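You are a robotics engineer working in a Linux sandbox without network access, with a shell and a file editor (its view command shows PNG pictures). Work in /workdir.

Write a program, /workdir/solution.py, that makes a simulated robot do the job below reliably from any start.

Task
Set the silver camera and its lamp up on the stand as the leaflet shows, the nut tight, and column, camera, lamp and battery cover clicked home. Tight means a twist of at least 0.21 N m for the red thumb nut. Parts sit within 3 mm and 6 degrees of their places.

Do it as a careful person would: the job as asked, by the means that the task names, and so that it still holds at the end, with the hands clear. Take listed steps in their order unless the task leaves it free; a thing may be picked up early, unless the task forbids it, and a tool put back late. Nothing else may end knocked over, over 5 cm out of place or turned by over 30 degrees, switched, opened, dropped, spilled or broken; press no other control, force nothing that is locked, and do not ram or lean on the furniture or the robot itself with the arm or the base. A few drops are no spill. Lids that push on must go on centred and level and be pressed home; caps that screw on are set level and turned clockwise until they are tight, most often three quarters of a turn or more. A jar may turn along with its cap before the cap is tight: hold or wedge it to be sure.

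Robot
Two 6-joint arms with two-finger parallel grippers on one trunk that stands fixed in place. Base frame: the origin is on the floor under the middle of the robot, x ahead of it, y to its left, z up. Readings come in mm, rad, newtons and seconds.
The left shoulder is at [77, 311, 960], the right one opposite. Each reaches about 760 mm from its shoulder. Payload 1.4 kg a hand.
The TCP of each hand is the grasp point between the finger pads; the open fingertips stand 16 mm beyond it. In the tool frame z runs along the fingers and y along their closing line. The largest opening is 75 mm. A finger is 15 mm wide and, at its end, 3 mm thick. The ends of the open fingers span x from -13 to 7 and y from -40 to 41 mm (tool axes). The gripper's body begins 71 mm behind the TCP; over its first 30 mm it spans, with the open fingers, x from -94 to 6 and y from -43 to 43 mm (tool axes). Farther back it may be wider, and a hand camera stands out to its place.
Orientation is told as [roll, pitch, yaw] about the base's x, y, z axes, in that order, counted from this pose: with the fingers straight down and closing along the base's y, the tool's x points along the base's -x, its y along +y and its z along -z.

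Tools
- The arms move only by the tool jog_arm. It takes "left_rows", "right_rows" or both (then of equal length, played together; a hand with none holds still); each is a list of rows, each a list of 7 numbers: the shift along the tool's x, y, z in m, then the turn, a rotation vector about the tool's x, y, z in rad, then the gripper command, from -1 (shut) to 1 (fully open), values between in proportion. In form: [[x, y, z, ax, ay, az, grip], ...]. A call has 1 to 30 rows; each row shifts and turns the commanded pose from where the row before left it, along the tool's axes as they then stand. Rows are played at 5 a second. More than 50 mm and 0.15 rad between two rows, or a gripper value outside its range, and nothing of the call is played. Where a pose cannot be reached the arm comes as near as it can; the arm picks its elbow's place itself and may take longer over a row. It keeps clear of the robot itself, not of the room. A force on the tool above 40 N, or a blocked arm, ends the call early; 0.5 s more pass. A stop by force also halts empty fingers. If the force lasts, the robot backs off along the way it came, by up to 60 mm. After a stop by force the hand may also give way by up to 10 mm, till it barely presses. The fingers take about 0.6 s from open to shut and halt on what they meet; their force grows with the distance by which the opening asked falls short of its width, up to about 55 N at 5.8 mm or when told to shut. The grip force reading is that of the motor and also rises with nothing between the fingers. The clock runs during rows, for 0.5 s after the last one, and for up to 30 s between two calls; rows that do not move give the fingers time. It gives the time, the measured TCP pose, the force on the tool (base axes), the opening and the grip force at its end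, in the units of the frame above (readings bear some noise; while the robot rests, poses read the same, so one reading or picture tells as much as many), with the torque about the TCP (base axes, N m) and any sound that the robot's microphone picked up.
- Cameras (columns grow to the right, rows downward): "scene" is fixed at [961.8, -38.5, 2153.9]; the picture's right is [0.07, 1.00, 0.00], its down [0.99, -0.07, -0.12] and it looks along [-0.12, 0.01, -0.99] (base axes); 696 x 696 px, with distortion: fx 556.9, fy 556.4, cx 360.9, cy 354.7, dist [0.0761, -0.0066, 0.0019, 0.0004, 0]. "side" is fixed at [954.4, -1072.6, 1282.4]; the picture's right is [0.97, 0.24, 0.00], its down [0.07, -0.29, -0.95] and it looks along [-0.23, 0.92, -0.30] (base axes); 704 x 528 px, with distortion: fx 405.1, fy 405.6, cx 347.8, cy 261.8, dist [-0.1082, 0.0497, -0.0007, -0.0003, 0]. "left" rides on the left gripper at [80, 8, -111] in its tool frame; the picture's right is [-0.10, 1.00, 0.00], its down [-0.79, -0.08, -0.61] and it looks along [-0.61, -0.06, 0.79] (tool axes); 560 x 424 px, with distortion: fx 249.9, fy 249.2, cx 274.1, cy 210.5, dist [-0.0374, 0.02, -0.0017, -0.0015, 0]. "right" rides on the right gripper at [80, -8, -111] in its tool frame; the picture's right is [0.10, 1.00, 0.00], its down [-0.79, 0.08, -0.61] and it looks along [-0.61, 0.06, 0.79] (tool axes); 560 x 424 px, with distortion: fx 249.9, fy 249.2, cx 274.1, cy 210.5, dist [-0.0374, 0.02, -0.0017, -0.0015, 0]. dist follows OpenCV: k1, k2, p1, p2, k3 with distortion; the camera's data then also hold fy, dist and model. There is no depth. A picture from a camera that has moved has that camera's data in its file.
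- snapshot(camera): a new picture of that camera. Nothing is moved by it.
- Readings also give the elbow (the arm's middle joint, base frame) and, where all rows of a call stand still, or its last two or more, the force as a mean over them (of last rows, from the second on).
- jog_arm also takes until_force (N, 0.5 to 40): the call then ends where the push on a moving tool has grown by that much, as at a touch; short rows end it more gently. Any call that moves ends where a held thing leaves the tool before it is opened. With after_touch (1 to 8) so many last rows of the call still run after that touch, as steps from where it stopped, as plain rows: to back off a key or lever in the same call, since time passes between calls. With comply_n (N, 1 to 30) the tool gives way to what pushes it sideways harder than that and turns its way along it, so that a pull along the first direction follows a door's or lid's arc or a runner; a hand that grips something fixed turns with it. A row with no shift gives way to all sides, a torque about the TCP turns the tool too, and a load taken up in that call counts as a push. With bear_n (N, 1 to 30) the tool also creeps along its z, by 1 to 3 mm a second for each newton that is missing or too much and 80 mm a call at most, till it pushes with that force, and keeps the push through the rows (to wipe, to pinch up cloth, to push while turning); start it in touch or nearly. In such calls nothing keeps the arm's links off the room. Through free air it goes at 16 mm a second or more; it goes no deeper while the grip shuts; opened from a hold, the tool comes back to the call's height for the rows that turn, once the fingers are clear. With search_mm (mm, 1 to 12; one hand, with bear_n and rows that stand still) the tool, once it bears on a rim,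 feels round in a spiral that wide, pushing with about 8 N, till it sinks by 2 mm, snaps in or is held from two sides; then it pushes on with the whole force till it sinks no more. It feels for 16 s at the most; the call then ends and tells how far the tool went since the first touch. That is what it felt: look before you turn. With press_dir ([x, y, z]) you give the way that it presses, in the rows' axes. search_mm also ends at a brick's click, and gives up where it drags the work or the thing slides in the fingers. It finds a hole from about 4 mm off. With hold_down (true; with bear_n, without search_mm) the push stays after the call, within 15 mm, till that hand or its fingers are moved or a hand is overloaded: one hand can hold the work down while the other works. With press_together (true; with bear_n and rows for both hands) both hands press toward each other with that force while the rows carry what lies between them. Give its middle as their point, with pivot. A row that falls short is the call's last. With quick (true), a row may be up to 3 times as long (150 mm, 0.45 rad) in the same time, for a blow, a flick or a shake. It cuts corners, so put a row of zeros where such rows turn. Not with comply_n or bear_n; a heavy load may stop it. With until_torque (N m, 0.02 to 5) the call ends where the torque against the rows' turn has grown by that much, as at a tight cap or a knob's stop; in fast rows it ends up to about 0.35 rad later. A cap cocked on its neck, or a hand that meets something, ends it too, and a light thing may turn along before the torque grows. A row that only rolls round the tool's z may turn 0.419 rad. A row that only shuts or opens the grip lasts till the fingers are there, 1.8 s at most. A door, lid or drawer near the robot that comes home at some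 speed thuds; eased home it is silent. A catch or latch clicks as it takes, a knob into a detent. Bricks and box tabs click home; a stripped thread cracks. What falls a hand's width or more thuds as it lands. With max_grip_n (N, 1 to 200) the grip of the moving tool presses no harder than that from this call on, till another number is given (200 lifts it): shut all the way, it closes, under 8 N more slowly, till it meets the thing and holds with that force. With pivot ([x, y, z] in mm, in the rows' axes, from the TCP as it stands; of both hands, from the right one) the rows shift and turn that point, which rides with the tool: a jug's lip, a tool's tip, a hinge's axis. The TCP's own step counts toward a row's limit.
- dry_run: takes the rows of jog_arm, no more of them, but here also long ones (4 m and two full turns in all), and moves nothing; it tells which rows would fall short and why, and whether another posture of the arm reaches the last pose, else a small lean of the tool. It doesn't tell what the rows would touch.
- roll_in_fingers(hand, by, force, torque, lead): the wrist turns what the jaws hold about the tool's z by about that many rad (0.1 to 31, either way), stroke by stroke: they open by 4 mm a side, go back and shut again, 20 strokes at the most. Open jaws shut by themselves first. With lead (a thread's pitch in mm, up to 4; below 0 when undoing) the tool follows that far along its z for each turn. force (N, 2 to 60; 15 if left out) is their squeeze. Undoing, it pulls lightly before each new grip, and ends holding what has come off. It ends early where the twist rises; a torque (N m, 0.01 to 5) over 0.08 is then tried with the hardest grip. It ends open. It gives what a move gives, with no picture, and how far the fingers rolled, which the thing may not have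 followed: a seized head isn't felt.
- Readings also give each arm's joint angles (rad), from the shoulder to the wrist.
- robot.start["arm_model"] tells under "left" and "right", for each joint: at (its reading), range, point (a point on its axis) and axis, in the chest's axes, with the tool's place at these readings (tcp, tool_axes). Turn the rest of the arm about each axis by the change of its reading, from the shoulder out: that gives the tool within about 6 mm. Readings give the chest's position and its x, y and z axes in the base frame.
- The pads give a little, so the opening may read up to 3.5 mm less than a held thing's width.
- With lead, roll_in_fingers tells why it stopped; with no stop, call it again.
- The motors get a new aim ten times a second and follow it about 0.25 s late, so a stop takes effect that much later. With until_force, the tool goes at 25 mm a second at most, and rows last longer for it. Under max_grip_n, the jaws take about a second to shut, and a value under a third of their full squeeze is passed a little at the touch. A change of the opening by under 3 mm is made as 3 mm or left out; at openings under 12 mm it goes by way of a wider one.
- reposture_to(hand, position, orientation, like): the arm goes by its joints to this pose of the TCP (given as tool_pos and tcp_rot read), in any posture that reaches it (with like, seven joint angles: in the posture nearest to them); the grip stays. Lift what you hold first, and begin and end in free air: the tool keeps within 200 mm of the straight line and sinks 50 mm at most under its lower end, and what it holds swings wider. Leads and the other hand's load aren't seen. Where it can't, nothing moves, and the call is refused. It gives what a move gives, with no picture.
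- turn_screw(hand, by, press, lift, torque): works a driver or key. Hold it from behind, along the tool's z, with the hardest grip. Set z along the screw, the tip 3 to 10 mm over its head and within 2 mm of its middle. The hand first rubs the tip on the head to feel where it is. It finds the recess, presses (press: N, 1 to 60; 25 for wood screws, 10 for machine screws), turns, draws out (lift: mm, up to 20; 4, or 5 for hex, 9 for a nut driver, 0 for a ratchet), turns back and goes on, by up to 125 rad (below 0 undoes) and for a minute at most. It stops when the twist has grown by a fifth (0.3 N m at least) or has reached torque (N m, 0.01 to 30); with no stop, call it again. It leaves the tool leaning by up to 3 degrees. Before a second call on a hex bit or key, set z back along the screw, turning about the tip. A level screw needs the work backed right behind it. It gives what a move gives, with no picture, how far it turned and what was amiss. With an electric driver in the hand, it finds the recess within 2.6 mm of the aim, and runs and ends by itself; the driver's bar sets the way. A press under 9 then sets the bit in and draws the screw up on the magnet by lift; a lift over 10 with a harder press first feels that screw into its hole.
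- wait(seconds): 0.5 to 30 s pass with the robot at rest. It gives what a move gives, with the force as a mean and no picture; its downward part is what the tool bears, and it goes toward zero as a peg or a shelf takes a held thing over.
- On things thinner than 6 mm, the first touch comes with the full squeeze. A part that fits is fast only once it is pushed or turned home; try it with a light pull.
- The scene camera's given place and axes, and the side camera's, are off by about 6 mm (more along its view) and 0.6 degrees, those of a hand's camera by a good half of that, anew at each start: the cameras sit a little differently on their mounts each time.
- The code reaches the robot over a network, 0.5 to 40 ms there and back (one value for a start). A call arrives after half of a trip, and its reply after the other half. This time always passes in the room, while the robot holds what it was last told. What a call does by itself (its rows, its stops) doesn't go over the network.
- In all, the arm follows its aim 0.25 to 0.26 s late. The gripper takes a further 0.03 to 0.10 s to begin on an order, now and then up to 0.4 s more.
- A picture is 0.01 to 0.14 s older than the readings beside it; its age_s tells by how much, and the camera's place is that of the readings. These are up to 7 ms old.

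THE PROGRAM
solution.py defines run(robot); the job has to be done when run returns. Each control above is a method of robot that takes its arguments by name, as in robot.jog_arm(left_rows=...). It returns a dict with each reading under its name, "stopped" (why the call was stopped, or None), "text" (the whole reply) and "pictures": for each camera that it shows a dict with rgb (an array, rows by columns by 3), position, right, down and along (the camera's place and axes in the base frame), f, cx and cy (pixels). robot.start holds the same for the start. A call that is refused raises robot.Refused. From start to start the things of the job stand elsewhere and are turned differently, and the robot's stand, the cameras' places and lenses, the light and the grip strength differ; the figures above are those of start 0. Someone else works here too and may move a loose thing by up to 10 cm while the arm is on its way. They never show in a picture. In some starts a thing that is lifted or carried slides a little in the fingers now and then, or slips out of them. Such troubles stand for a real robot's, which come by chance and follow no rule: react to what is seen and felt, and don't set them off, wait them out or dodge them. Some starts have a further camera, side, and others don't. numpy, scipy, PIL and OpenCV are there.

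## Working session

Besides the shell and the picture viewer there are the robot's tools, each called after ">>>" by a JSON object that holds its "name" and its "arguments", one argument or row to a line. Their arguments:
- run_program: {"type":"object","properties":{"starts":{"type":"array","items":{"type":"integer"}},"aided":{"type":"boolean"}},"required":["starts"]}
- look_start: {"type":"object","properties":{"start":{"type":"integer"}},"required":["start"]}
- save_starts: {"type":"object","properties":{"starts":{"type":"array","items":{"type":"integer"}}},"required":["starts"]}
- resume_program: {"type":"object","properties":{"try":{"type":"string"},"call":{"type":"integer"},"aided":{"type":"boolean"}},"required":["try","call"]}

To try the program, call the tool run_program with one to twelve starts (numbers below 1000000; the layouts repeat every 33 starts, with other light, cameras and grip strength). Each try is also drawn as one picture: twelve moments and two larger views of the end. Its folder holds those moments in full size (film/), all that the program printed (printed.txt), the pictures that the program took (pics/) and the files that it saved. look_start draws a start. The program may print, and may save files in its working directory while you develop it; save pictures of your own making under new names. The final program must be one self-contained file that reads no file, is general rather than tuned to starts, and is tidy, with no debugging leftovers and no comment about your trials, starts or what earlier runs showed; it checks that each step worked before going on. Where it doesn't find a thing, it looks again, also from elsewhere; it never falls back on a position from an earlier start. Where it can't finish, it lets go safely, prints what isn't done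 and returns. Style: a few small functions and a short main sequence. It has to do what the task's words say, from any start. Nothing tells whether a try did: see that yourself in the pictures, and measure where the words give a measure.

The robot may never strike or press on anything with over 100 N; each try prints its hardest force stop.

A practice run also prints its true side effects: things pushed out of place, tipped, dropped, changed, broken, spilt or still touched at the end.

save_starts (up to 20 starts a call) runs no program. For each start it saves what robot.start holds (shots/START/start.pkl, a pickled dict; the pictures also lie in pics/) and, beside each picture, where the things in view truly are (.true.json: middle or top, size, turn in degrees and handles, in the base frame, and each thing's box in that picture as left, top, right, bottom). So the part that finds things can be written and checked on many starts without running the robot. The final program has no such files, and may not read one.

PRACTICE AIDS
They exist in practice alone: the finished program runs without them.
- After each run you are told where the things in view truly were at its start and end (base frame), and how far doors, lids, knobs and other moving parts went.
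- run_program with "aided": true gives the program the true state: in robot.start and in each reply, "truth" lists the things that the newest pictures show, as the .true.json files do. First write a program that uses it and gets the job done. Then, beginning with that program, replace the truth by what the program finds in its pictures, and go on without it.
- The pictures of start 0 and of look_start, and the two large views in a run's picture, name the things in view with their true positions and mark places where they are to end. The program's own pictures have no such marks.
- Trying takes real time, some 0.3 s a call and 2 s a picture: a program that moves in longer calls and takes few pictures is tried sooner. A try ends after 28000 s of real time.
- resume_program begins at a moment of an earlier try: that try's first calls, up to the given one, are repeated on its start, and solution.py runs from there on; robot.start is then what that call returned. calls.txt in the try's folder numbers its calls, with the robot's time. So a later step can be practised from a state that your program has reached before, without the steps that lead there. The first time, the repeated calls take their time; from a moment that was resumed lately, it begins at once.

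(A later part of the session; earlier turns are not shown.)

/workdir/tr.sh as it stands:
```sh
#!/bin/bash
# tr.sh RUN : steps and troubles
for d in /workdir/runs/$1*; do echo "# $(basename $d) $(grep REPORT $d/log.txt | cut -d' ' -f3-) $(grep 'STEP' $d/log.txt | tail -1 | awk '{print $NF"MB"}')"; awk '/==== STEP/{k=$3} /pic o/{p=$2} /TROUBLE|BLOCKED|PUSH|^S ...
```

>>> {"name": "run_program", "arguments": {
  "starts": [100,101,102,103,104,105]
}}

```text
start 100: the program ran to its end; ended at 1792 s after 985 calls; force stops 0; side effects: none; picture: runs/063_start100/film.png
truly, at the start (base frame, mm): photo stand foot middle [527.0, 48.0, 782.0], turned -92.0 degrees; camera bracket middle [385.0, 112.0, 782.0], turned -90.0 degrees; green battery middle [557.0, -115.0, 785.0], turned -173.0 degrees; green battery middle [438.0, -43.0, 785.0], turned 59.0 degrees; amber filter middle [373.0, -135.0, 807.0], turned -84.0 degrees; white diffuser middle [386.0, -224.0, 816.0], turned -84.0 degrees; square column middle [452.0, -111.0, 831.0], turned -84.0 degrees; red thumb nut middle [351.0, 323.0, 768.0], turned -83.0 degrees; silver camera middle [532.0, 220.0, 782.0], turned 7.0 degrees; black photo lamp middle [431.0, 281.0, 795.0], turned -100.0 degrees; blue battery cover middle [348.0, 414.0, 766.0], turned -109.0 degrees; bracket rest middle [385.0, 112.0, 767.0], turned -90.0 degrees; blue washing bowl middle [540.0, -430.0, 801.0], turned 0.0 degrees; camera parts holder middle [414.0, -176.0, 771.0], turned -84.0 degrees
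truly, at the end (base frame, mm): photo stand foot middle [527.0, 48.0, 782.0], turned -92.0 degrees; camera bracket middle [527.0, 48.0, 891.0], turned -90.0 degrees; green battery middle [527.0, 3.0, 944.0], turned 159.0 degrees; green battery middle [527.0, -27.0, 944.0], turned 66.0 degrees; amber filter middle [507.0, -12.0, 938.0], turned -91.0 degrees; white diffuser middle [499.0, -12.0, 946.0], turned -91.0 degrees; square column middle [527.0, 48.0, 837.0], turned -92.0 degrees; red thumb nut middle [527.0, 48.0, 900.0], turned -77.0 degrees; silver camera middle [521.0, 116.0, 921.0], turned -91.0 degrees; black photo lamp middle [518.0, -12.0, 926.0], turned -90.0 degrees; blue battery cover middle [527.0, -12.0, 968.0], turned -90.0 degrees; camera parts holder middle [414.0, -176.0, 771.0], turned -84.0 degrees; blue washing bowl middle [540.0, -430.0, 801.0], turned 0.0 degrees; bracket rest middle [385.0, 112.0, 767.0], turned -90.0 degrees; photo stand leaflet middle [605.0, 528.0, 893.0], turned -48.0 degrees
Trouble: the lamp has left the fingers.

start 101: the program ran to its end; ended at 2743 s after 1315 calls; force stops 0; side effects: none; picture: runs/063_start101/film.png
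truly, at the start (base frame, mm): photo stand foot middle [582.0, -101.0, 782.0], turned -96.0 degrees; camera bracket middle [465.0, -43.0, 779.0], turned 90.0 degrees; green battery middle [407.0, -302.0, 785.0], turned 118.0 degrees; green battery middle [631.0, -340.0, 785.0], turned -120.0 degrees; amber filter middle [473.0, -309.0, 807.0], turned -93.0 degrees; white diffuser middle [472.0, -399.0, 816.0], turned -93.0 degrees; square column middle [555.0, -298.0, 831.0], turned -93.0 degrees; red thumb nut middle [407.0, 147.0, 768.0], turned 25.0 degrees; silver camera middle [579.0, 78.0, 782.0], turned -68.0 degrees; black photo lamp middle [494.0, 125.0, 795.0], turned -90.0 degrees; blue battery cover middle [469.0, 45.0, 767.0], turned 30.0 degrees; bracket rest middle [434.0, -115.0, 767.0], turned -85.0 degrees; camera parts holder middle [507.0, -356.0, 771.0], turned -93.0 degrees; photo stand leaflet middle [655.0, 378.0, 893.0], turned -48.0 degrees
truly, at the end (base frame, mm): photo stand foot middle [581.0, -101.0, 782.0], turned -96.0 degrees; camera bracket middle [581.0, -101.0, 891.0], turned -95.0 degrees; green battery middle [578.0, -146.0, 944.0], turned 165.0 degrees; green battery middle [575.0, -176.0, 944.0], turned -77.0 degrees; amber filter middle [556.0, -160.0, 938.0], turned -95.0 degrees; white diffuser middle [549.0, -158.0, 946.0], turned -95.0 degrees; square column middle [581.0, -101.0, 837.0], turned -96.0 degrees; red thumb nut middle [581.0, -101.0, 900.0], turned -55.0 degrees; silver camera middle [580.0, -33.0, 921.0], turned -94.0 degrees; black photo lamp middle [567.0, -160.0, 926.0], turned -95.0 degrees; blue battery cover middle [576.0, -161.0, 968.0], turned 84.0 degrees; camera parts holder middle [507.0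, -356.0, 771.0], turned -93.0 degrees; bracket rest middle [434.0, -115.0, 767.0], turned -85.0 degrees; photo stand leaflet middle [655.0, 378.0, 893.0], turned -48.0 degrees
Trouble: the lamp is not seen where it was.

start 102: the program ran to its end; ended at 1559 s after 917 calls; force stops 0; side effects: none; picture: runs/063_start102/film.png
truly, at the start (base frame, mm): photo stand foot middle [473.0, -109.0, 782.0], turned -75.0 degrees; camera bracket middle [349.0, -84.0, 782.0], turned -93.0 degrees; green battery middle [287.0, -112.0, 785.0], turned 62.0 degrees; green battery middle [521.0, -266.0, 785.0], turned -113.0 degrees; amber filter middle [348.0, -289.0, 807.0], turned -85.0 degrees; white diffuser middle [358.0, -379.0, 816.0], turned -85.0 degrees; square column middle [428.0, -268.0, 831.0], turned -85.0 degrees; red thumb nut middle [298.0, 138.0, 768.0], turned 57.0 degrees; silver camera middle [520.0, 62.0, 790.0], turned -90.0 degrees; black photo lamp middle [418.0, 98.0, 784.0], turned 52.0 degrees; blue battery cover middle [320.0, 231.0, 766.0], turned -85.0 degrees; camera parts holder middle [387.0, -331.0, 771.0], turned -85.0 degrees; photo stand leaflet middle [558.0, 382.0, 893.0], turned -49.0 degrees; bracket rest middle [349.0, -84.0, 767.0], turned -93.0 degrees; glass cake dome middle [720.0, -230.0, 862.0], turned 0.0 degrees; blue washing bowl middle [490.0, -580.0, 801.0], turned 0.0 degrees
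truly, at the end (base frame, mm): photo stand foot middle [473.0, -109.0, 782.0], turned -75.0 degrees; camera bracket middle [473.0, -109.0, 891.0], turned -73.0 degrees; green battery middle [495.0, -181.0, 944.0], turned -53.0 degrees; green battery middle [486.0, -153.0, 944.0], turned 119.0 degrees; amber filter middle [471.0, -173.0, 938.0], turned -73.0 degrees; white diffuser middle [463.0, -175.0, 946.0], turned -74.0 degrees; square column middle [473.0, -109.0, 837.0], turned -75.0 degrees; red thumb nut middle [473.0, -109.0, 900.0], turned -1.0 degrees; silver camera middle [446.0, -46.0, 921.0], turned -74.0 degrees; black photo lamp middle [482.0, -169.0, 926.0], turned -73.0 degrees; blue battery cover middle [490.0, -167.0, 968.0], turned -74.0 degrees; camera parts holder middle [387.0, -331.0, 771.0], turned -85.0 degrees; photo stand leaflet middle [558.0, 382.0, 893.0], turned -49.0 degrees; bracket rest middle [349.0, -84.0, 767.0], turned -93.0 degrees; blue washing bowl middle [490.0, -580.0, 801.0], turned 0.0 degrees

start 103: the program ran to its end; ended at 1860 s after 1061 calls; force stops 0; side effects: none; picture: runs/063_start103/film.png
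truly, at the start (base frame, mm): photo stand foot middle [555.0, 42.0, 782.0], turned -93.0 degrees; camera bracket middle [397.0, 122.0, 768.0], turned -87.0 degrees; green battery middle [449.0, -291.0, 785.0], turned 54.0 degrees; green battery middle [462.0, -27.0, 785.0], turned -132.0 degrees; amber filter middle [451.0, -120.0, 807.0], turned -90.0 degrees; white diffuser middle [454.0, -210.0, 816.0], turned -90.0 degrees; square column middle [533.0, -106.0, 831.0], turned -90.0 degrees; red thumb nut middle [425.0, 267.0, 768.0], turned -94.0 degrees; silver camera middle [612.0, 229.0, 782.0], turned 124.0 degrees; black photo lamp middle [514.0, 255.0, 784.0], turned -93.0 degrees; blue battery cover middle [412.0, 404.0, 766.0], turned -94.0 degrees; bracket rest middle [442.0, 86.0, 767.0], turned -92.0 degrees; blue washing bowl middle [590.0, -430.0, 801.0], turned 0.0 degrees; camera parts holder middle [487.0, -166.0, 771.0], turned -90.0 degrees
truly, at the end (base frame, mm): photo stand foot middle [555.0, 42.0, 782.0], turned -93.0 degrees; camera bracket middle [555.0, 42.0, 891.0], turned -91.0 degrees; green battery middle [554.0, -3.0, 944.0], turned 74.0 degrees; green battery middle [553.0, -33.0, 944.0], turned -165.0 degrees; amber filter middle [534.0, -17.0, 938.0], turned -92.0 degrees; white diffuser middle [526.0, -18.0, 946.0], turned -91.0 degrees; square column middle [555.0, 42.0, 837.0], turned -93.0 degrees; red thumb nut middle [555.0, 42.0, 900.0], turned 151.0 degrees; silver camera middle [549.0, 110.0, 921.0], turned -91.0 degrees; black photo lamp middle [545.0, -18.0, 926.0], turned -91.0 degrees; blue battery cover middle [554.0, -18.0, 968.0], turned -92.0 degrees; camera parts holder middle [487.0, -166.0, 771.0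], turned -90.0 degrees; bracket rest middle [442.0, 86.0, 767.0], turned -92.0 degrees; blue washing bowl middle [590.0, -430.0, 801.0], turned 0.0 degrees
Trouble: the battery is not seen where it was.
Trouble: the battery is not seen where it was.

start 104: the program ran to its end; ended at 1720 s after 1015 calls; force stops 0; side effects: none; picture: runs/063_start104/film.png
truly, at the start (base frame, mm): photo stand foot middle [588.0, 41.0, 782.0], turned -96.0 degrees; camera bracket middle [430.0, 60.0, 782.0], turned -89.0 degrees; green battery middle [423.0, -334.0, 785.0], turned -82.0 degrees; green battery middle [397.0, -174.0, 785.0], turned -1.0 degrees; amber filter middle [470.0, -136.0, 807.0], turned -81.0 degrees; white diffuser middle [487.0, -224.0, 816.0], turned -81.0 degrees; square column middle [548.0, -108.0, 831.0], turned -81.0 degrees; red thumb nut middle [420.0, 234.0, 768.0], turned -126.0 degrees; silver camera middle [611.0, 251.0, 782.0], turned -179.0 degrees; black photo lamp middle [506.0, 244.0, 784.0], turned 74.0 degrees; blue battery cover middle [398.0, 368.0, 766.0], turned 117.0 degrees; bracket rest middle [430.0, 60.0, 767.0], turned -89.0 degrees; camera parts holder middle [513.0, -174.0, 771.0], turned -81.0 degrees; blue washing bowl middle [590.0, -430.0, 801.0], turned 0.0 degrees
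truly, at the end (base frame, mm): photo stand foot middle [588.0, 41.0, 782.0], turned -96.0 degrees; camera bracket middle [588.0, 41.0, 891.0], turned -94.0 degrees; green battery middle [585.0, -4.0, 944.0], turned 27.0 degrees; green battery middle [582.0, -34.0, 944.0], turned 82.0 degrees; amber filter middle [564.0, -17.0, 938.0], turned -94.0 degrees; white diffuser middle [555.0, -17.0, 946.0], turned -95.0 degrees; square column middle [588.0, 41.0, 837.0], turned -96.0 degrees; red thumb nut middle [588.0, 41.0, 900.0], turned -146.0 degrees; silver camera middle [586.0, 109.0, 921.0], turned -94.0 degrees; black photo lamp middle [575.0, -18.0, 926.0], turned -94.0 degrees; blue battery cover middle [583.0, -19.0, 968.0], turned 86.0 degrees; camera parts holder middle [512.0, -174.0, 771.0], turned -81.0 degrees; blue washing bowl middle [590.0, -430.0, 801.0], turned 0.0 degrees; bracket rest middle [430.0, 60.0, 767.0], turned -89.0 degrees

start 105: the program ran to its end; ended at 1630 s after 943 calls; force stops 0; side effects: none; picture: runs/063_start105/film.png
truly, at the start (base frame, mm): photo stand foot middle [403.0, 43.0, 782.0], turned 77.0 degrees; camera bracket middle [258.0, 47.0, 782.0], turned 85.0 degrees; green battery middle [484.0, -277.0, 785.0], turned -78.0 degrees; green battery middle [429.0, -232.0, 785.0], turned -21.0 degrees; amber filter middle [290.0, -124.0, 807.0], turned -90.0 degrees; white diffuser middle [293.0, -214.0, 816.0], turned -90.0 degrees; square column middle [372.0, -109.0, 831.0], turned -90.0 degrees; red thumb nut middle [332.0, 187.0, 768.0], turned -165.0 degrees; silver camera middle [466.0, 209.0, 782.0], turned 119.0 degrees; black photo lamp middle [347.0, 282.0, 795.0],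 turned -87.0 degrees; blue battery cover middle [263.0, 260.0, 766.0], turned 146.0 degrees; bracket rest middle [271.0, 56.0, 767.0], turned -93.0 degrees; blue washing bowl middle [440.0, -430.0, 801.0], turned 0.0 degrees; camera parts holder middle [326.0, -169.0, 771.0], turned -90.0 degrees; side plate middle [660.0, 240.0, 789.0], turned -25.0 degrees; side plate middle [660.0, 240.0, 782.0], turned 2.0 degrees
truly, at the end (base frame, mm): photo stand foot middle [403.0, 43.0, 782.0], turned 77.0 degrees; camera bracket middle [403.0, 43.0, 891.0], turned -101.0 degrees; green battery middle [388.0, -30.0, 944.0], turned 40.0 degrees; green battery middle [394.0, 0.0, 944.0], turned 97.0 degrees; amber filter middle [371.0, -11.0, 938.0], turned 78.0 degrees; white diffuser middle [363.0, -10.0, 946.0], turned -102.0 degrees; square column middle [403.0, 43.0, 837.0], turned -103.0 degrees; red thumb nut middle [403.0, 43.0, 900.0], turned 167.0 degrees; silver camera middle [409.0, 111.0, 921.0], turned -101.0 degrees; black photo lamp middle [382.0, -14.0, 926.0], turned -102.0 degrees; blue battery cover middle [391.0, -15.0, 968.0], turned 78.0 degrees; blue washing bowl middle [440.0, -430.0, 801.0], turned 0.0 degrees; camera parts holder middle [326.0, -169.0, 771.0], turned -90.0 degrees; photo stand leaflet middle [505.0, 528.0, 893.0], turned -48.0 degrees; bracket rest middle [270.0, 56.0, 767.0], turned -93.0 degrees
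```

```bash
cd /workdir && ls && wc -l src/*.py && N=10 ./tr.sh 063
```

```text
G1.pkl
G2_1.pkl
G2_2.pkl
__pycache__
ba.py
ba0.pkl
ba1.pkl
ba2_1.pkl
ba2_2.pkl
base.py
build.py
built_v1.py
ck
det.py
dev.py
ed.py
final.py
lg.sh
m.py
mem.txt
mont.py
o1
o2
p1.py
p2.py
pics
plot.py
rect.py
runs
shapes0.py
shots
sol.py
solution.py
src
st.sh
start0
stub.sh
t.py
t1.py
t10.py
t11.py
t12.py
t13.py
t14.py
t15.py
t16.py
t2.py
t3.py
t4.py
t5.py
t6.py
t7.py
t8.py
t9.py
tab.py
tr.sh
v
   186 src/a_geom.py
    39 src/b_hand.py
   198 src/c_vision.py
   134 src/d_parts.py
    88 src/e_chain.py
    73 src/f_belief.py
   186 src/g_arm.py
   150 src/h_find.py
   162 src/i_world.py
   161 src/j_space.py
    90 src/k_grasp.py
   194 src/l_moves.py
   171 src/m_survey.py
   237 src/n_route.py
   323 src/o_fit.py
    49 src/p_main.py
  2441 total
# 063_start100 off [-8. 17.] calls 67 pics 15 730MB
  s4 o072 lamp has left the fingers call 563
  s8 o114 STOP None ["right hand out of reach, approached as far as the arm can: row 9 (row 9: the a
  s10 o152 END call 985 02:53:53
# 063_start101 off [ 4. -1.] bracket(1,14) cover:M calls 137 pics 30 939MB
  s4 o124 BLOCKED [-7.8 2.3 -1.1 -0.2 -1.4 0.6] [3.8 5.0 3.8]
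  s4 o126 lamp is not seen where it was call 833
  s10 o212 END call 1315 03:02:04
# 063_start102 off [-5. -2.] calls 37 pics 7 589MB
  s4 o064 STOP None ["left hand out of reach, approached as far as the arm can: row 1 (row 1: the ar
  s10 o138 END call 917 02:48:58
# 063_start103 off [  4. -10.] battery(9,0) calls 42 pics 9 600MB
  s5 o084 battery is not seen where it was call 636
  s6 o099 battery is not seen where it was call 713
  s10 o166 END call 1061 02:52:10
# 063_start104 off [-2.  0.] calls 50 pics 9 586MB
  s10 o155 END call 1015 02:50:23
# 063_start105 off [7. 9.] calls 46 pics 8 569MB
  s10 o145 END call 943 02:49:37
```

```bash
cd /workdir && cat st.sh; W=150 ./st.sh 063_start100 66 80 | head -60
```

```text
#!/bin/bash
# st.sh RUN_startS FROM_PIC TO_PIC [extra filter] : log between two pictures
awk -v a=$(printf 'o%03d' $2) -v b=$(printf 'o%03d' $3) 'p{print} $0~"pic "a{p=1} $0~"pic "b{exit}' /workdir/runs/$1*/log.txt | grep -v "^     settled\|^   go \|jog_arm ..stopped${4:+\\|$4}" | sed 's/^ *//; s/ True / T /; s/ False / F /; s/\(\.[0-9]\)[0-9][0-9]\([] ]\)/\1\2/g; s/-0\.0/0/g; s/0\.0\([] ]\)/0\1/g' | cut -c1-${W:-120}
gripped nut 28.7 30.4 [-1.4 1.6 -0.3]
stroke 18 [0 0 0 0 0] 29.9 [-0.8 -0.6 -0.4]
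group bracket q 0.64 n 1030 s 0.5 [-0.1 0 0.3 0 -0.1 0]
fit bracket T q 0.70 n 417 s 1.5 [0 -0.1 0.2 0 0 0.7]
fit column T q 0.76 n 119 s 0.6 [0 0 0 0 0 -0.1]
fit nut T q 0.69 n 66 s 0.2 [0 0 0 0 0 0]
pic o067 call 500
gripped nut 28.5 29.7 [1.8 -0.7 0.1]
stroke 19 [0 0 0 0 0] 29.7 [0.8 -0.6 0.3]
group bracket q 0.65 n 1014 s 0.4 [0 -0.1 0 0 0 0]
fit bracket T q 0.70 n 414 s 0.5 [0 0 0 0 0 0.2]
fit column T q 0.77 n 118 s 0.5 [0 0 0 0 0 -0.1]
fit nut T q 0.72 n 65 s 0.2 [0 0 0 0 0 0]
pic o068 call 513
gripped nut 28.9 30.2 [-2.0 2.1 -0.4]
stroke 20 [0 0 0 0 0] 30.2 [-4.7 -0.6 -1.7]
group bracket q 0.66 n 1014 s 0.2 [0 0.1 0 0 0 0]
fit bracket T q 0.70 n 414 s 0.6 [0 0.1 0 0 0 0.2]
fit column T q 0.76 n 119 s 0.6 [0 0 0 0 0 -0.1]
fit nut T q 0.71 n 65 s 0.3 [0 0 0 0 0 0]
pic o069 call 530
gripped nut 28.7 30.4 [-1.3 1.0 0.3]
stroke 21 [0 0 0 0 0] 30.6 [1.2 -0.6 -0.1]
group bracket q 0.65 n 1009 s 0.3 [0.2 -0.1 0 0 0 0]
fit bracket T q 0.68 n 408 s 0.5 [0.1 0 0 0 0 0.1]
fit column T q 0.78 n 118 s 0.6 [0 0 0 0 0 -0.1]
fit nut T q 0.70 n 65 s 0.3 [0 0 0 0 0 0]
pic o070 call 542
gripped nut 28.7 30.1 [-1.9 2.0 0.2]
stroke 22 [0] 30.2 [-1.4 0.3 0.9]
CHECKPOINT 063_100_4 call 550
==== STEP 4 call 550 02:46:00 MB 730
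ROUTE lamp 1.33 left 69.5 [0 6.0 58.0] [0 0.7 -0.7]
group lamp q 0.61 n 950 s 0.8 [0.2 -0.3 -0.4 0 0 0]
fit bracket T q 0.83 n 94 s 1.1 [-0.1 0 0.2 0 0 0]
fit column T q 0.65 n 62 s 0.1 [0 0 0 0 0 0]
fit nut T q 0.73 n 28 s 0.5 [-0.1 0 0 0 0 0]
pic o071 call 555
fit bracket T q 0.69 n 71 s 0.2 [0 0 0 0 0 0]
fit column T q 0.61 n 63 s 0.3 [0 0 0 0 0 0]
fit nut T q 0.61 n 22 s 0.4 [0 0 0 0 0 0]
pic o072 call 557
at grip 32 [0.8 0.8 -0.5 0.1 0.1 0] [-3.5 1.1 0.9]
gripped lamp 69.3 50 [-3.6 0.7 1.3]
STOP stopped in row 6 (left hand): the held thing left the tool; the commanded pose is now the measured one []
TROUBLE the lamp has left the fingers call 563
group holder q 0.61 n 537 s 1.2 [-1.5 0 -2.7 0.2 -0.1 0.1]
found lamp 0.55 [452.3 262.0 760]
group lamp q 0.52 n 1072 s 0.7 [-1.4 0.3 -0.3 0.1 0 -0.4]
fit bracket T q 0.77 n 81 s 0.2 [0 0 0 0 0 0]
fit column T q 0.71 n 54 s 0.2 [0 0 0 0 0 0]
fit nut T q 0.64 n 36 s 0.2 [0 0 0 0 0 0]
pic o073 call 569
group lamp q 0.71 n 677 s 1.8 [-0.1 0.2 -1.2 -0.2 -0.3 0]
pic o074 call 572
judge lamp 2 best 0 277/0.55 67/0.33 65/0.32 [453.0 263.1 760]
ROUTE lamp 1.33 left 69.5 [0 6.0 58.0] [0 0.7 -0.7]
group lamp q 0.61 n 942 s 0.6 [-0.4 0.4 -0.3 0.1 0.1 -0.1]
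fit bracket T q 0.84 n 83 s 0.5 [0 0 0 0 0 0]
fit column T q 0.68 n 64 s 0.2 [0 0 0 0 0 0]
```

```bash
cd /workdir && cat src/p_main.py src/o_fit.py
```

```text
# ---------------------------------------------------------------- the job

def make_room(bench, seats):
    """Where the growing stand would shut a loose part in, move that part or its neighbour aside now."""
    require(bench.foot.known, 'the foot is not found')
    empty_hands(bench)
    for k, part in enumerate(seat.part for seat in seats):
        if part.known and not part.parent and not ways_after(bench, part, seats[:k]):
            unblock(bench, part, seats[:k])


def persist(bench, step, *arguments):
    """Try a step until it works; before each try, see what the hands hold and look for whatever is in doubt."""
    for _ in range(12):
        try:
            for arm in bench.arms:
                if arm.held:
                    check_held(bench, arm)
            survey(bench)
            step(bench, *arguments)
            return True
        except (Trouble, bench.robot.Refused) as trouble:
            print('Trouble: %s.' % trouble)
            log('TROUBLE', trouble, 'call', _CALLS[0])
    return False


def empty_hands(bench):
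    for arm in bench.arms:
        if arm.held:
            put_down(bench, arm)


def hands_off(bench):
    empty_hands(bench)
    for arm in bench.arms:
        park(bench, arm)


def run(robot):
    bench = Bench(robot)
    left = seats_of(bench.kit)
    find_scenery(bench)
    persist(bench, make_room, left)
    while left and persist(bench, fasten if left[0].part.name == 'nut' else install, left[0]):
        left.pop(0)
    with contextlib.suppress(Trouble, robot.Refused):
        hands_off(bench)
    print('Not done: %s.' % ', '.join('the ' + seat.part.name for seat in left) if left else 'The camera and its lamp are set up.')
# ---------------------------------------------------------------- putting parts in their places

WATCHES = np.array([turn(Z, azimuth) @ turn(Y, -tilt) @ FINGERS_DOWN @ turn(Z, roll) @ pose([-80, 0, 111] - away * unit([-low, aside, 1]))
                    for azimuth, tilt, roll, low, aside, away in RANDOM.uniform([-150, 15, -70, .2, -.6, 150], [150, 90, 70, .45, .6, 330], (6000, 6))])


class Seat:
    """Where a part belongs on its base, and three heights over it: clear of everything, first touch, and for letting go."""

    def __init__(self, part, base, place, clear, depth, drops=(0,), snaps=False, guided=True):
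        self.part, self.base, self.T, self.snaps, self.guided = part, base, pose(place), snaps, guided
        self.clear, self.depth, self.drops = clear, depth, drops
        self.entered = self.clicked = False
        self.tries, part.seat = 0, self

    def final(self):
        """Where the part will be once its base is in place too."""
        return (self.base.seat.final() if self.base.seat else self.base.place()) @ self.T

    def place(self, height=0):
        return self.base.place() @ self.T @ shift(z=height)

    def error(self):
        """The part's offset from home (mm and rad), in the seat's axes."""
        return twist_of(inv(self.place()) @ self.part.place())

    def height(self):
        return self.error()[2]

    def astray(self):
        return np.hypot(*self.error()[:2])

    def home(self):
        return self.clicked if self.snaps else self.astray() < 3.5 and self.height() < 3 and abs(self.error()[3:5]).max() < 5 * DEG


def watch(bench, arm, seat, drop=0):
    """Bring a free hand to where its camera sees the seat from another side, clear of all that the other hand will do there."""
    worker, hover = arm.other, seat.place(seat.depth + 3)
    tools = [worker.place()]
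    if worker.held is seat.part:
        tools = [T @ inv(seat.part.T) for T in (hover, seat.place(seat.clear))] + [back(45)(seat.place(drop) @ inv(seat.part.T))]
    target, busy = hover[:3, 3], [arm_obstacles(worker, worker.solve(T)[0], eased(worker.width)) for T in tools]
    q, slack = arm.solve(pose(target) @ WATCHES)
    ok = slack > .12
    ok[ok] = clearance(arm_clouds(arm, q[ok], arm.opening), obstacles(bench) + sum(busy, []), 39, 38) > 38
    if ok.any():
        eyes = (pose(target) @ WATCHES[ok] @ arm.camera.T)[:, :3, 3]
        stand = [p for p in bench.parts if p.root() is bench.foot and p is not seat.part]
        near = np.concatenate([apply(p.place(), PART_CLOUDS[p.name].points) for p in stand])
        near = near[np.argsort(np.linalg.norm(near - target, axis=1))[:180:12]]
        seen = (share_seen(apply(hover, core(seat.part.shape)), eyes, busy[0] + [(p.shape, p.place()) for p in stand])
                * share_seen(near, eyes, busy[0] + [(seat.part.shape, hover)]))
        across = np.linalg.norm(np.cross(unit(eyes - target), unit(apply(tools[0], worker.camera.T[:3, 3]) - target)), axis=1)
        gain = (seen + .05) * (across + .3) / np.linalg.norm(eyes - target, axis=1) * RANDOM.uniform(.8, 1, len(eyes))
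        if seat.part.name == 'bracket':
            gain *= unit(eyes - target)[:, 2].clip(.1, .4)
        log('  watch', ok.sum(), 'seen %.2f across %.2f' % (seen[gain.argmax()], across[gain.argmax()]), eyes[gain.argmax()] - target)
        with contextlib.suppress(Trouble):
            go(bench, arm, q[ok][gain.argmax()], sum(busy, []), alone=True)


def eyes_on(arm):
    """The working hand and, if it is watching, the other."""
    return [eye for eye in (arm.other, arm) if not eye.parked]


def line_up(bench, arm, seat, height, look):
    """Bring the held part to a height over its seat, and tell whether it got there."""
    part = seat.part
    arm.line(seat.place(height) @ inv(part.T), step=6)
    arm.settle(seat.place(height), part.T, tries=4)
    if look:
        part.loosen(part.sliding(.5))
        must_see(bench, seat.base, *eyes_on(arm))
        require(seat.astray() < 8 and abs(seat.error()[3:]).max() < 10 * DEG, 'the %s has slid in the fingers' % part.name)
        arm.settle(seat.place(height), part.T)
    log('  lined', height, sc(inv(seat.place()) @ part.place()), np.sqrt(bench.belief.relative(seat.base, part)[2].diagonal()[:3]))
    return seat.astray() < 3 and abs(seat.height() - height) < 4


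def guide_in(bench, arm, seat, doubt):
    """Lower the held part onto its seat, at first without pushing, then nudge it toward the middle; tell whether it sank in."""
    part, mouth, aside = seat.part, seat.depth, np.r_[RANDOM.uniform(-doubt, doubt, 2), 0]
    for height in np.linspace(seat.height(), mouth + 3, int(abs(seat.height() - mouth - 3) / 15) + 2)[1:]:
        if not any(line_up(bench, arm, seat, height, height < mouth + 4) for _ in range(2)):
            return False
    arm.settle(seat.place(mouth + 2) @ pose(aside), part.T, tolerance=(.5, .5, 1.2, 1.2, 1.2, 1))
    for height in np.arange(mouth - 1, max(mouth - 12, -2), -2.5):
        arm.bear(seat.place(height) @ pose(aside), part.T, 0 * Z)
        log('  lower', sc(inv(seat.place()) @ part.place()), arm.wrench[:3])
        if seat.height() > height + 3:
            break
    for k, side_force in enumerate((0, 1.5, 2, 0, 2, 2.5)):
        if seat.height() < mouth - 3 or seat.astray() > 4:
            break
        if k == 3:
            must_see(bench, seat.base, *eyes_on(arm))
        error = seat.error()
        push = unit(aside - error[:3] * [1, 1, 0]) * side_force - 4 * Z
        arm.bear(seat.place(error[2] - 2) @ shift(*error[:2] * (k == 0)), part.T, seat.place()[:3, :3] @ push, rows=2)
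        log('  feel', k, sc(inv(seat.place()) @ part.place()), arm.wrench[:3])
    return seat.height() < mouth - 3 and seat.astray() < 4


def slide_down(arm, seat, height):
    """Let the part run down its guide under a light push, as far as it will; tell whether it kept to the guide."""
    for force in (3, 3, 3, 3, 3, 4, 5, 6, 7):
        left = seat.height() - height
        log('  slide', sc(inv(seat.place()) @ seat.part.place()), arm.wrench[:3])
        if left < 1.5 or seat.astray() > 7:
            break
        arm.bear(seat.place(height + max(left - 10, 0)), seat.part.T, -Z * force * (left < 30 or force > 3), rows=3)
    return seat.astray() < (7 if seat.guided else 2.2)


def press(arm, at, forces):
    """Push down with each force in turn, easing off in between, until something clicks."""
    for force in forces:
        rest, effort = arm.q + arm.neutral(), arm.effort(-Z * force, at)
        effort += np.clip(effort, -arm.lag, arm.lag)
        if arm.clicked or arm.command(rest + np.outer([.2, .4, .6, .8, 1, 1, .8, .6, .4, .2, .05], effort))['stopped']:
            break
        log('  press', force, arm.wrench[:3], sc(inv(arm.held.seat.place()) @ arm.held.place()) if arm.held else '')
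    return arm.clicked


def check_seated(bench, arm, seat):
    """See how the part sits on its base. Unless it has clicked or is all but hidden in its bore, it has to show."""
    part, left = seat.part, max(seat.height(), 6)
    bench.foot.loosen(ON_TABLE)
    for height, doubt in ((0, 2), (left, left / 2))[:2 - seat.clicked]:
        part.reset(seat.base, seat.T @ shift(z=height), spread(.8, .8, doubt, 1, 1, 2) * (1 if seat.guided else 3))
        part.known = SURE
        seen = [part in bench.look(eye).seen for eye in eyes_on(arm)]
        log('  seated', part.name, seen, sc(inv(seat.place()) @ part.place()))
        if any(seen):
            return
    part.reset(seat.base, seat.T, spread(.4, .4, 2, 1, 1, 1))
    if not seat.clicked and part.name != 'battery':
        part.lay(part.place(), MISSING)
        raise Trouble('the %s is not seen in its place' % part.name)


def look_at_seat(bench, seat):
    """Check once more, from a new side, that a part is in its seat."""
    arm = bench.arms[RANDOM.integers(2)]
    park(bench, arm.other)
    watch(bench, arm, seat)
    check_seated(bench, arm, seat)


def insert(bench, arm, seat, drop):
    """Try a few times to get the held part all the way in; tell whether it is in its guide at least."""
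    forces = (18, 23, 27, 31) if seat.snaps and arm.width != LENS else ()
    inside = arm.clicked = False
    for attempt in range(4):
        inside = guide_in(bench, arm, seat, .55 * attempt) and slide_down(arm, seat, drop + 3 * seat.snaps)
        if arm.clicked or inside and (not forces or press(arm, seat.part.T, forces[:2 + attempt])):
            return True
        if attempt < 3 and seat.height() > seat.depth + 5:
            arm.line(seat.place(seat.clear) @ inv(seat.part.T), step=6)
            watch(bench, arm.other, seat, drop)
            seat.part.jostle(9)
            must_see(bench, seat.base, *eyes_on(arm))
    return inside


def put_in(bench, arm, seat):
    """Carry the held part to its seat, guide it in and let go."""
    part = seat.part
    cost, which, drop = (a[0] for a in placing(bench, arm, seat, inv(part.T)[None], np.array([arm.width]), True))
    require(np.isfinite(cost), 'the %s is held awkwardly' % part.name)
    seat.T, seat.entered = seat.T @ which, False
    park(bench, arm.other)
    go(bench, arm, arm.solve(seat.place(seat.clear) @ inv(part.T))[0])
    check_held(bench, arm)
    watch(bench, arm.other, seat, drop)
    try:
        must_see(bench, seat.base, *eyes_on(arm))
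        line_up(bench, arm, seat, seat.clear, False)
        require(seat.astray() < 8 and insert(bench, arm, seat, drop) and filled(arm), 'the %s does not go in' % part.name)
    except Trouble:
        if arm.held:
            arm.line(up(max(seat.clear - seat.height(), 0))(arm.place()), step=6)
        raise
    seat.entered, seat.clicked = True, seat.snaps and arm.clicked
    let_go(arm, seat.base)
    check_seated(bench, arm, seat)


def tamp(bench, seat):
    """Press on top of a part that sits in its seat but is not home, with the tips of the shut fingers."""
    part, tip = seat.part, shift(z=16)
    top = part.shape.corners[abs(part.shape.corners[:, 0]) < 30, 2].max(initial=part.shape.solids[0][1][:, 2].max())
    tools = pose(apply(part.place(), Z * (top + 7))) @ POKES
    costs = [ease_of(arm, tools, np.zeros(len(tools)), [back(0), back(45)], obstacles(bench)) + tools[:, 2, 2] for arm in bench.arms]
    require(np.isfinite(costs).any(), 'no way to press on the %s' % part.name)
    side, best = np.unravel_index(np.argmin(costs), np.shape(costs))
    arm, hold = bench.arms[side], inv(part.place()) @ tools[best]
    park(bench, arm.other)
    approach(bench, arm, part, hold, 0)
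    spot = arm.place() @ tip
    for depth in np.arange(4, 11 + seat.height(), 4):
        arm.bear(shift(z=-depth) @ spot, tip, 0 * Z)
    arm.clicked = False
    seat.clicked = press(arm, tip, (18, 23, 27, 31, 34) if seat.snaps else (6,)) and seat.snaps
    arm.line(shift(z=8) @ arm.place() @ shift(z=-40), step=8, hold=2)
    check_seated(bench, arm, seat)


def install(bench, seat):
    """Do one step of the leaflet, or what is left of it. A part that will not go home is pressed on and set in afresh by turns."""
    part, seat.tries = seat.part, seat.tries + 1
    require(bench.foot.known == SURE, 'the foot is not found')
    if seat.entered and part.known == MISSING:
        look_at_seat(bench, seat)
    require(part.known == SURE, 'the %s is not found' % part.name)
    may_poke = seat.guided or seat.tries > 4
    if part.parent is not seat.base or not seat.home() and (seat.tries % 2 == 0 or not may_poke):
        try:
            put_in(bench, fetch(bench, seat), seat)
        except Trouble:
            if seat.tries % 2 == 0 and isinstance(part.parent, Arm) and filled(part.parent):
                put_down(bench, part.parent)
            raise
    if not seat.home() and may_poke:
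        tamp(bench, seat)
    require(seat.home(), 'the %s is not home' % part.name)
    part.reset(seat.base, seat.T @ shift(z=np.clip(seat.height(), -5, 0) if part.name == 'nut' else 0), spread(.2, .2, .2, .2, .2, .5))


# ---------------------------------------------------------------- the thumb nut

def nut_hold(azimuth, tilt):
    return shift(z=13) @ turn(Z, azimuth) @ turn(Y, -tilt) @ FINGERS_DOWN @ FINGERTIP


def plan_strokes(bench, nut):
    """The arm and the holds, 20 degrees apart and clockwise, that give the longest free stroke."""
    options = []
    for arm, tilt in itertools.product(bench.arms, (30, 38, 45, 52, 60)):
        holds = np.array([inv(pose(R=nut.place()[:3, :3])) @ nut_hold(a, tilt) for a in range(180, -180, -5)])
        costs = ease_of(arm, nut.place() @ holds, np.full(len(holds), 46), [back(0), back(45), up(9.1 - nut.T[2, 3])], obstacles(bench, nut))
        for free, run in itertools.groupby(range(len(holds)), lambda i: costs[i] < np.inf):
            run = list(run)
            margin = max(len(run) - 25, 4) // 2
            options.append((free * min(len(run), 29) - abs(tilt - 42) / 10, arm, holds[run[margin:-margin][:25:4]]))
    _, arm, holds = max(options, key=lambda option: option[0])
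    require(len(holds) > 1, 'no room to turn the nut')
    return arm, holds


def twist_by(arm, nut, hold, degrees, push=0):
    """Turn the hand about the nut's axis, from the hold on; return the torque that is then felt."""
    steps = np.linspace(0, degrees, int(abs(degrees) / 7) + 2)[1:]
    arm.follow(arm.solve(np.array([nut.place() @ turn(Z, a) @ hold for a in steps]))[0], push=-Z * push)
    return arm.wrench[5]


def tight(felt):
    return np.mean(felt[-2:]) > .33 or np.mean(felt[-5:]) > .28


def fasten(bench, seat):
    """Put the nut on, unless it is seen to be on already, and tighten it."""
    if not (seat.entered and seat.part.parent is seat.base and seat.home()):
        install(bench, seat)
    try:
        screw_tight(bench, seat.part)
    except Trouble:
        look_at_seat(bench, seat)
        raise


def screw_tight(bench, nut):
    """Run the nut down stroke by stroke, and in small steps once the twist grows, until it is tight."""
    arm, holds = plan_strokes(bench, nut)
    park(bench, arm.other)
    approach(bench, arm, nut, holds[0], wide(30))
    idle = [[twist_by(arm, nut, hold, -20)] for hold in holds[:-1]]
    log('  air', np.ravel(idle) / 10)
    turned, felt = 20 * len(idle), [0] * 5
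    for stroke in range(240 // len(holds)):
        twist_by(arm, nut, turn(Z, -turned) @ holds[0], turned)
        arm.resync()
        bench.foot.loosen(ON_TABLE)
        must_see(bench, nut, arm)
        arm.settle(nut.place() @ holds[0], tolerance=(1.5, 1, 1.5, 2.5, 2.5, 2.5), tries=5)
        require(abs(inv(nut.place() @ holds[0]) @ arm.place())[:3, 3].max() < 6, 'the fingers do not get round the nut')
        close_on(arm, nut, 30, 30)
        turned = 0; first = len(felt)
        while turned < 20 * len(idle) and not tight(felt):
            readings, fine = idle[turned // 20], max(felt[-3:]) > .11
            step = 5 if fine else 20 - turned % 20
            torque = twist_by(arm, nut, turn(Z, -turned) @ holds[0], -step, 4 if fine else 1)
            turned += step
            felt.append(torque - np.median(readings))
            if felt[-1] < .11 and not fine:
                readings.append(torque)
        log('  stroke', stroke, np.array(felt[first:]) / 10, arm.squeeze, sc(inv(nut.place() @ turn(Z, -turned) @ holds[0]) @ arm.place())[:3])
        arm.command([arm.q + arm.neutral()])
        nut.T = nut.T @ shift(z=-min(turned / 360, nut.T[2, 3] - 9.1))
        if tight(felt):
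            break
        arm.set_grip(42)
    withdraw(arm)
    require(tight(felt), 'the nut does not get tight')


def seats_of(parts):
    """The leaflet's steps, in their order."""
    foot, bracket, lamp = parts['foot'], parts['bracket'], parts['lamp']
    return [Seat(parts['column'], foot, (0, 0, 12.3), 54, 32.7, snaps=True),
            Seat(bracket, foot, (0, 0, 122.5), 39, 7),
            Seat(parts['nut'], bracket, (0, 0, 14.5), 27, 5.3),
            Seat(lamp, bracket, (60, 0, 9.1), 32, 7.9, snaps=True),
            Seat(parts['battery'], lamp, (15, 0, 27.5), 64, 42.5, (3, 8, 14)),
            Seat(parts['battery2'], lamp, (-15, 0, 27.5), 64, 42.5, (3, 8, 14)),
            Seat(parts['cover'], lamp, (0, 0, 70), 28, 8, snaps=True, guided=False),
            Seat(parts['filter'], lamp, (0, -20, 4.3), 95, 57.7, (0, 6, 14)),
            Seat(parts['diffuser'], lamp, (0, -28, 4.3), 99, 57.7, (0, 6, 14)),
            Seat(parts['camera'], bracket, (-68, 0, 9.1), 33, 7.9, snaps=True)]
```

```bash
cd /workdir && W=150 ./st.sh 063_start101 118 130 | cut -c1-130 | head -70; ls runs/063_start100*/ runs/063_start100*/film; cat runs/063_start100*/printed.txt | head
```

```text
gripped nut 28.8 26.9 [-0.9 0.3 1.4]
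stroke 18 [0 0 0 0 0] 26.8 [-2.8 0.4 -0.9]
group lamp q 0.67 n 755 s 0.7 [-0.2 0.1 -0.1 0 0 0]
fit bracket T q 0.76 n 153 s 0.6 [-0.4 -0.1 -0.1 -0.1 0 0.1]
fit nut T q 0.71 n 60 s 0.3 [0 0 0 0 0 0]
fit column T q 0.72 n 60 s 0.2 [0 0 0 0 0 0]
pic o119 call 757
gripped nut 28.8 27.1 [0.4 0.5 0.2]
stroke 19 [0 0 0 0 0] 26.7 [1.6 0.1 1.1]
group lamp q 0.68 n 756 s 0.9 [-0.6 -0.4 -0.1 0 0 0]
fit bracket T q 0.76 n 155 s 0.5 [-0.5 -0.2 -0.1 0 0 0]
fit column T q 0.73 n 60 s 0.4 [0 0 0 0 0 0]
fit nut T q 0.70 n 60 s 0.3 [0 0 0 0 0 0]
pic o120 call 771
gripped nut 28.8 27.2 [-2.7 -0.3 -0.6]
stroke 20 [0 0 0 0 0] 26.2 [-0.4 -0.1 0.5]
group lamp q 0.68 n 749 s 0.8 [0.7 0.4 -0.1 0 0 -0.1]
fit bracket T q 0.76 n 157 s 0.4 [0.2 0 0 0 0 0]
fit nut T q 0.73 n 62 s 0.5 [0 -0.1 0 0 0 0]
fit column T q 0.71 n 51 s 0.3 [0 0 0 0 0 0]
pic o121 call 788
gripped nut 28.5 27.5 [1.9 0.5 -0.1]
stroke 21 [0 0 0 0 0 0 0 0] 27.7 [0.6 0.8 0]
group lamp q 0.67 n 757 s 0.8 [0.1 0.2 -0.4 0 0 0]
fit bracket T q 0.80 n 150 s 0.6 [0 -0.4 -0.2 -0.1 0.1 0.1]
fit column T q 0.74 n 62 s 0.7 [0 0.1 0 0 0 0]
fit nut T q 0.70 n 60 s 0.3 [0 0 0 0 0 0]
pic o122 call 804
gripped nut 28.8 27.8 [-4.6 -0.7 -0.7]
stroke 22 [0 0] 27.1 [-2.9 0.4 1.8]
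CHECKPOINT 063_101_4 call 814
==== STEP 4 call 814 02:53:49 MB 939
ROUTE lamp 1.35 right 69.5 [0 6.0 62.0] [0 0.9 -0.5]
group lamp q 0.58 n 1073 s 2.1 [0.4 1.0 0 -0.1 0.1 0.1]
fit bracket T q 0.68 n 145 s 0.9 [0 0.1 0 0 -0.1 0]
fit column T q 0.71 n 85 s 0.3 [0 0 0 0 0 0]
fit nut T q 0.76 n 39 s 0.9 [-0.1 0 0.1 0 0 0]
pic o123 call 819
fit bracket T q 0.61 n 142 s 0.4 [0 0 0 0 0 0]
fit column T q 0.71 n 89 s 0.2 [0 0 0 0 0 0]
fit nut T q 0.73 n 39 s 1.0 [-0.1 0 0.2 0 0 0]
pic o124 call 823
BLOCKED [-7.8 2.3 -1.1 -0.2 -1.4 0.6] [3.8 5.0 3.8]
group lamp q 0.49 n 1079 s 0.7 [-0.6 1.1 -0.2 -0.2 -0.1 -0.3]
fit lamp F q 0.19 n 371 s 0.6 [-0.2 0.3 -0.5 0 0 0.1]
fit bracket T q 0.66 n 149 s 0.7 [0 0.2 -0.1 0 0 0]
fit column T q 0.71 n 85 s 0.2 [0 0 0 0 0 0]
fit nut T q 0.77 n 38 s 0.4 [0 0 0 0 0 0]
DOUBT lamp
pic o125 call 832
group lamp q 0.50 n 1073 s 0.5 [-0.3 0.4 -0.1 -0.1 -0.1 -0.1]
fit lamp F q 0.20 n 364 s 1.4 [-0.5 -0.3 1.8 0 0.2 0.1]
fit bracket T q 0.68 n 149 s 0.8 [0.3 0.6 -0.2 0.1 -0.1 0]
fit column T q 0.72 n 85 s 0.5 [0 0 0 0 0 0]
fit nut T q 0.78 n 38 s 0.4 [0 0 0 0 0 0]
DOUBT lamp
pic o126 call 833
TROUBLE the lamp is not seen where it was call 833
group camera q 0.60 n 582 s 0.5 [0.2 -0.4 0.4 0 0.1 0]
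found lamp 0.59 [512.4 125.8 760]
group lamp q 0.48 n 1213 s 0.9 [-1.3 -0.1 0.6 -0.1 0.1 0.1]
fit camera F q 0.24 n 272 s 1.9 [-1.8 -1.7 1.2 -0.2 0.1 -0.3]
fit bracket T q 0.61 n 176 s 1.5 [-0.2 0.1 0.4 0 0.1 -0.1]
fit nut T q 0.44 n 67 s 0.1 [0 0 0 0 0 0]
fit column T q 0.44 n 46 s 0.4 [0 0 0 0 0 0]
DOUBT camera
pic o127 call 840
group lamp q 0.43 n 709 s 0.5 [-0.1 0.1 0 0 0.1 0]
pic o128 call 846
group lamp q 0.58 n 939 s 0.5 [-0.2 -0.1 0.2 0 0 0.1]
runs/063_start100/:
calls.txt
film
film.png
log.txt
o001.jpg
o002.jpg
o003.jpg
o004.jpg
o005.jpg
o006.jpg
o007.jpg
o008.jpg
o009.jpg
o010.jpg
o011.jpg
o012.jpg
o013.jpg
o014.jpg
o015.jpg
o016.jpg
o017.jpg
o018.jpg
o019.jpg
o020.jpg
o021.jpg
o022.jpg
o023.jpg
o024.jpg
o025.jpg
o026.jpg
o027.jpg
o028.jpg
o029.jpg
o030.jpg
o031.jpg
o032.jpg
o033.jpg
o034.jpg
o035.jpg
o036.jpg
o037.jpg
o038.jpg
o039.jpg
o040.jpg
o041.jpg
o042.jpg
o043.jpg
o044.jpg
o045.jpg
o046.jpg
o047.jpg
o048.jpg
o049.jpg
o050.jpg
o051.jpg
o052.jpg
o053.jpg
o054.jpg
o055.jpg
o056.jpg
o057.jpg
o058.jpg
o059.jpg
o060.jpg
o061.jpg
o062.jpg
o063.jpg
o064.jpg
o065.jpg
o066.jpg
o067.jpg
o068.jpg
o069.jpg
o070.jpg
o071.jpg
o072.jpg
o073.jpg
o074.jpg
o075.jpg
o076.jpg
o077.jpg
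o078.jpg
o079.jpg
o080.jpg
o081.jpg
o082.jpg
o083.jpg
o084.jpg
o085.jpg
o086.jpg
o087.jpg
o088.jpg
o089.jpg
o090.jpg
o091.jpg
o092.jpg
o093.jpg
o094.jpg
o095.jpg
o096.jpg
o097.jpg
o098.jpg
o099.jpg
o100.jpg
o101.jpg
o102.jpg
o103.jpg
o104.jpg
o105.jpg
o106.jpg
o107.jpg
o108.jpg
o109.jpg
o110.jpg
o111.jpg
o112.jpg
o113.jpg
o114.jpg
o115.jpg
o116.jpg
o117.jpg
o118.jpg
o119.jpg
o120.jpg
o121.jpg
o122.jpg
o123.jpg
o124.jpg
o125.jpg
o126.jpg
o127.jpg
o128.jpg
o129.jpg
o130.jpg
o131.jpg
o132.jpg
o133.jpg
o134.jpg
o135.jpg
o136.jpg
o137.jpg
o138.jpg
o139.jpg
o140.jpg
o141.jpg
o142.jpg
o143.jpg
o144.jpg
o145.jpg
o146.jpg
o147.jpg
o148.jpg
o149.jpg
o150.jpg
o151.jpg
o152.jpg
pics
printed.txt
solution.py

runs/063_start100/film:
00_0s.png
01_42s.png
02_94s.png
03_178s.png
04_294s.png
05_442s.png
06_616s.png
07_845s.png
08_1146s.png
09_1338s.png
10_1565s.png
11_1792s.png
Trouble: the lamp has left the fingers.
```

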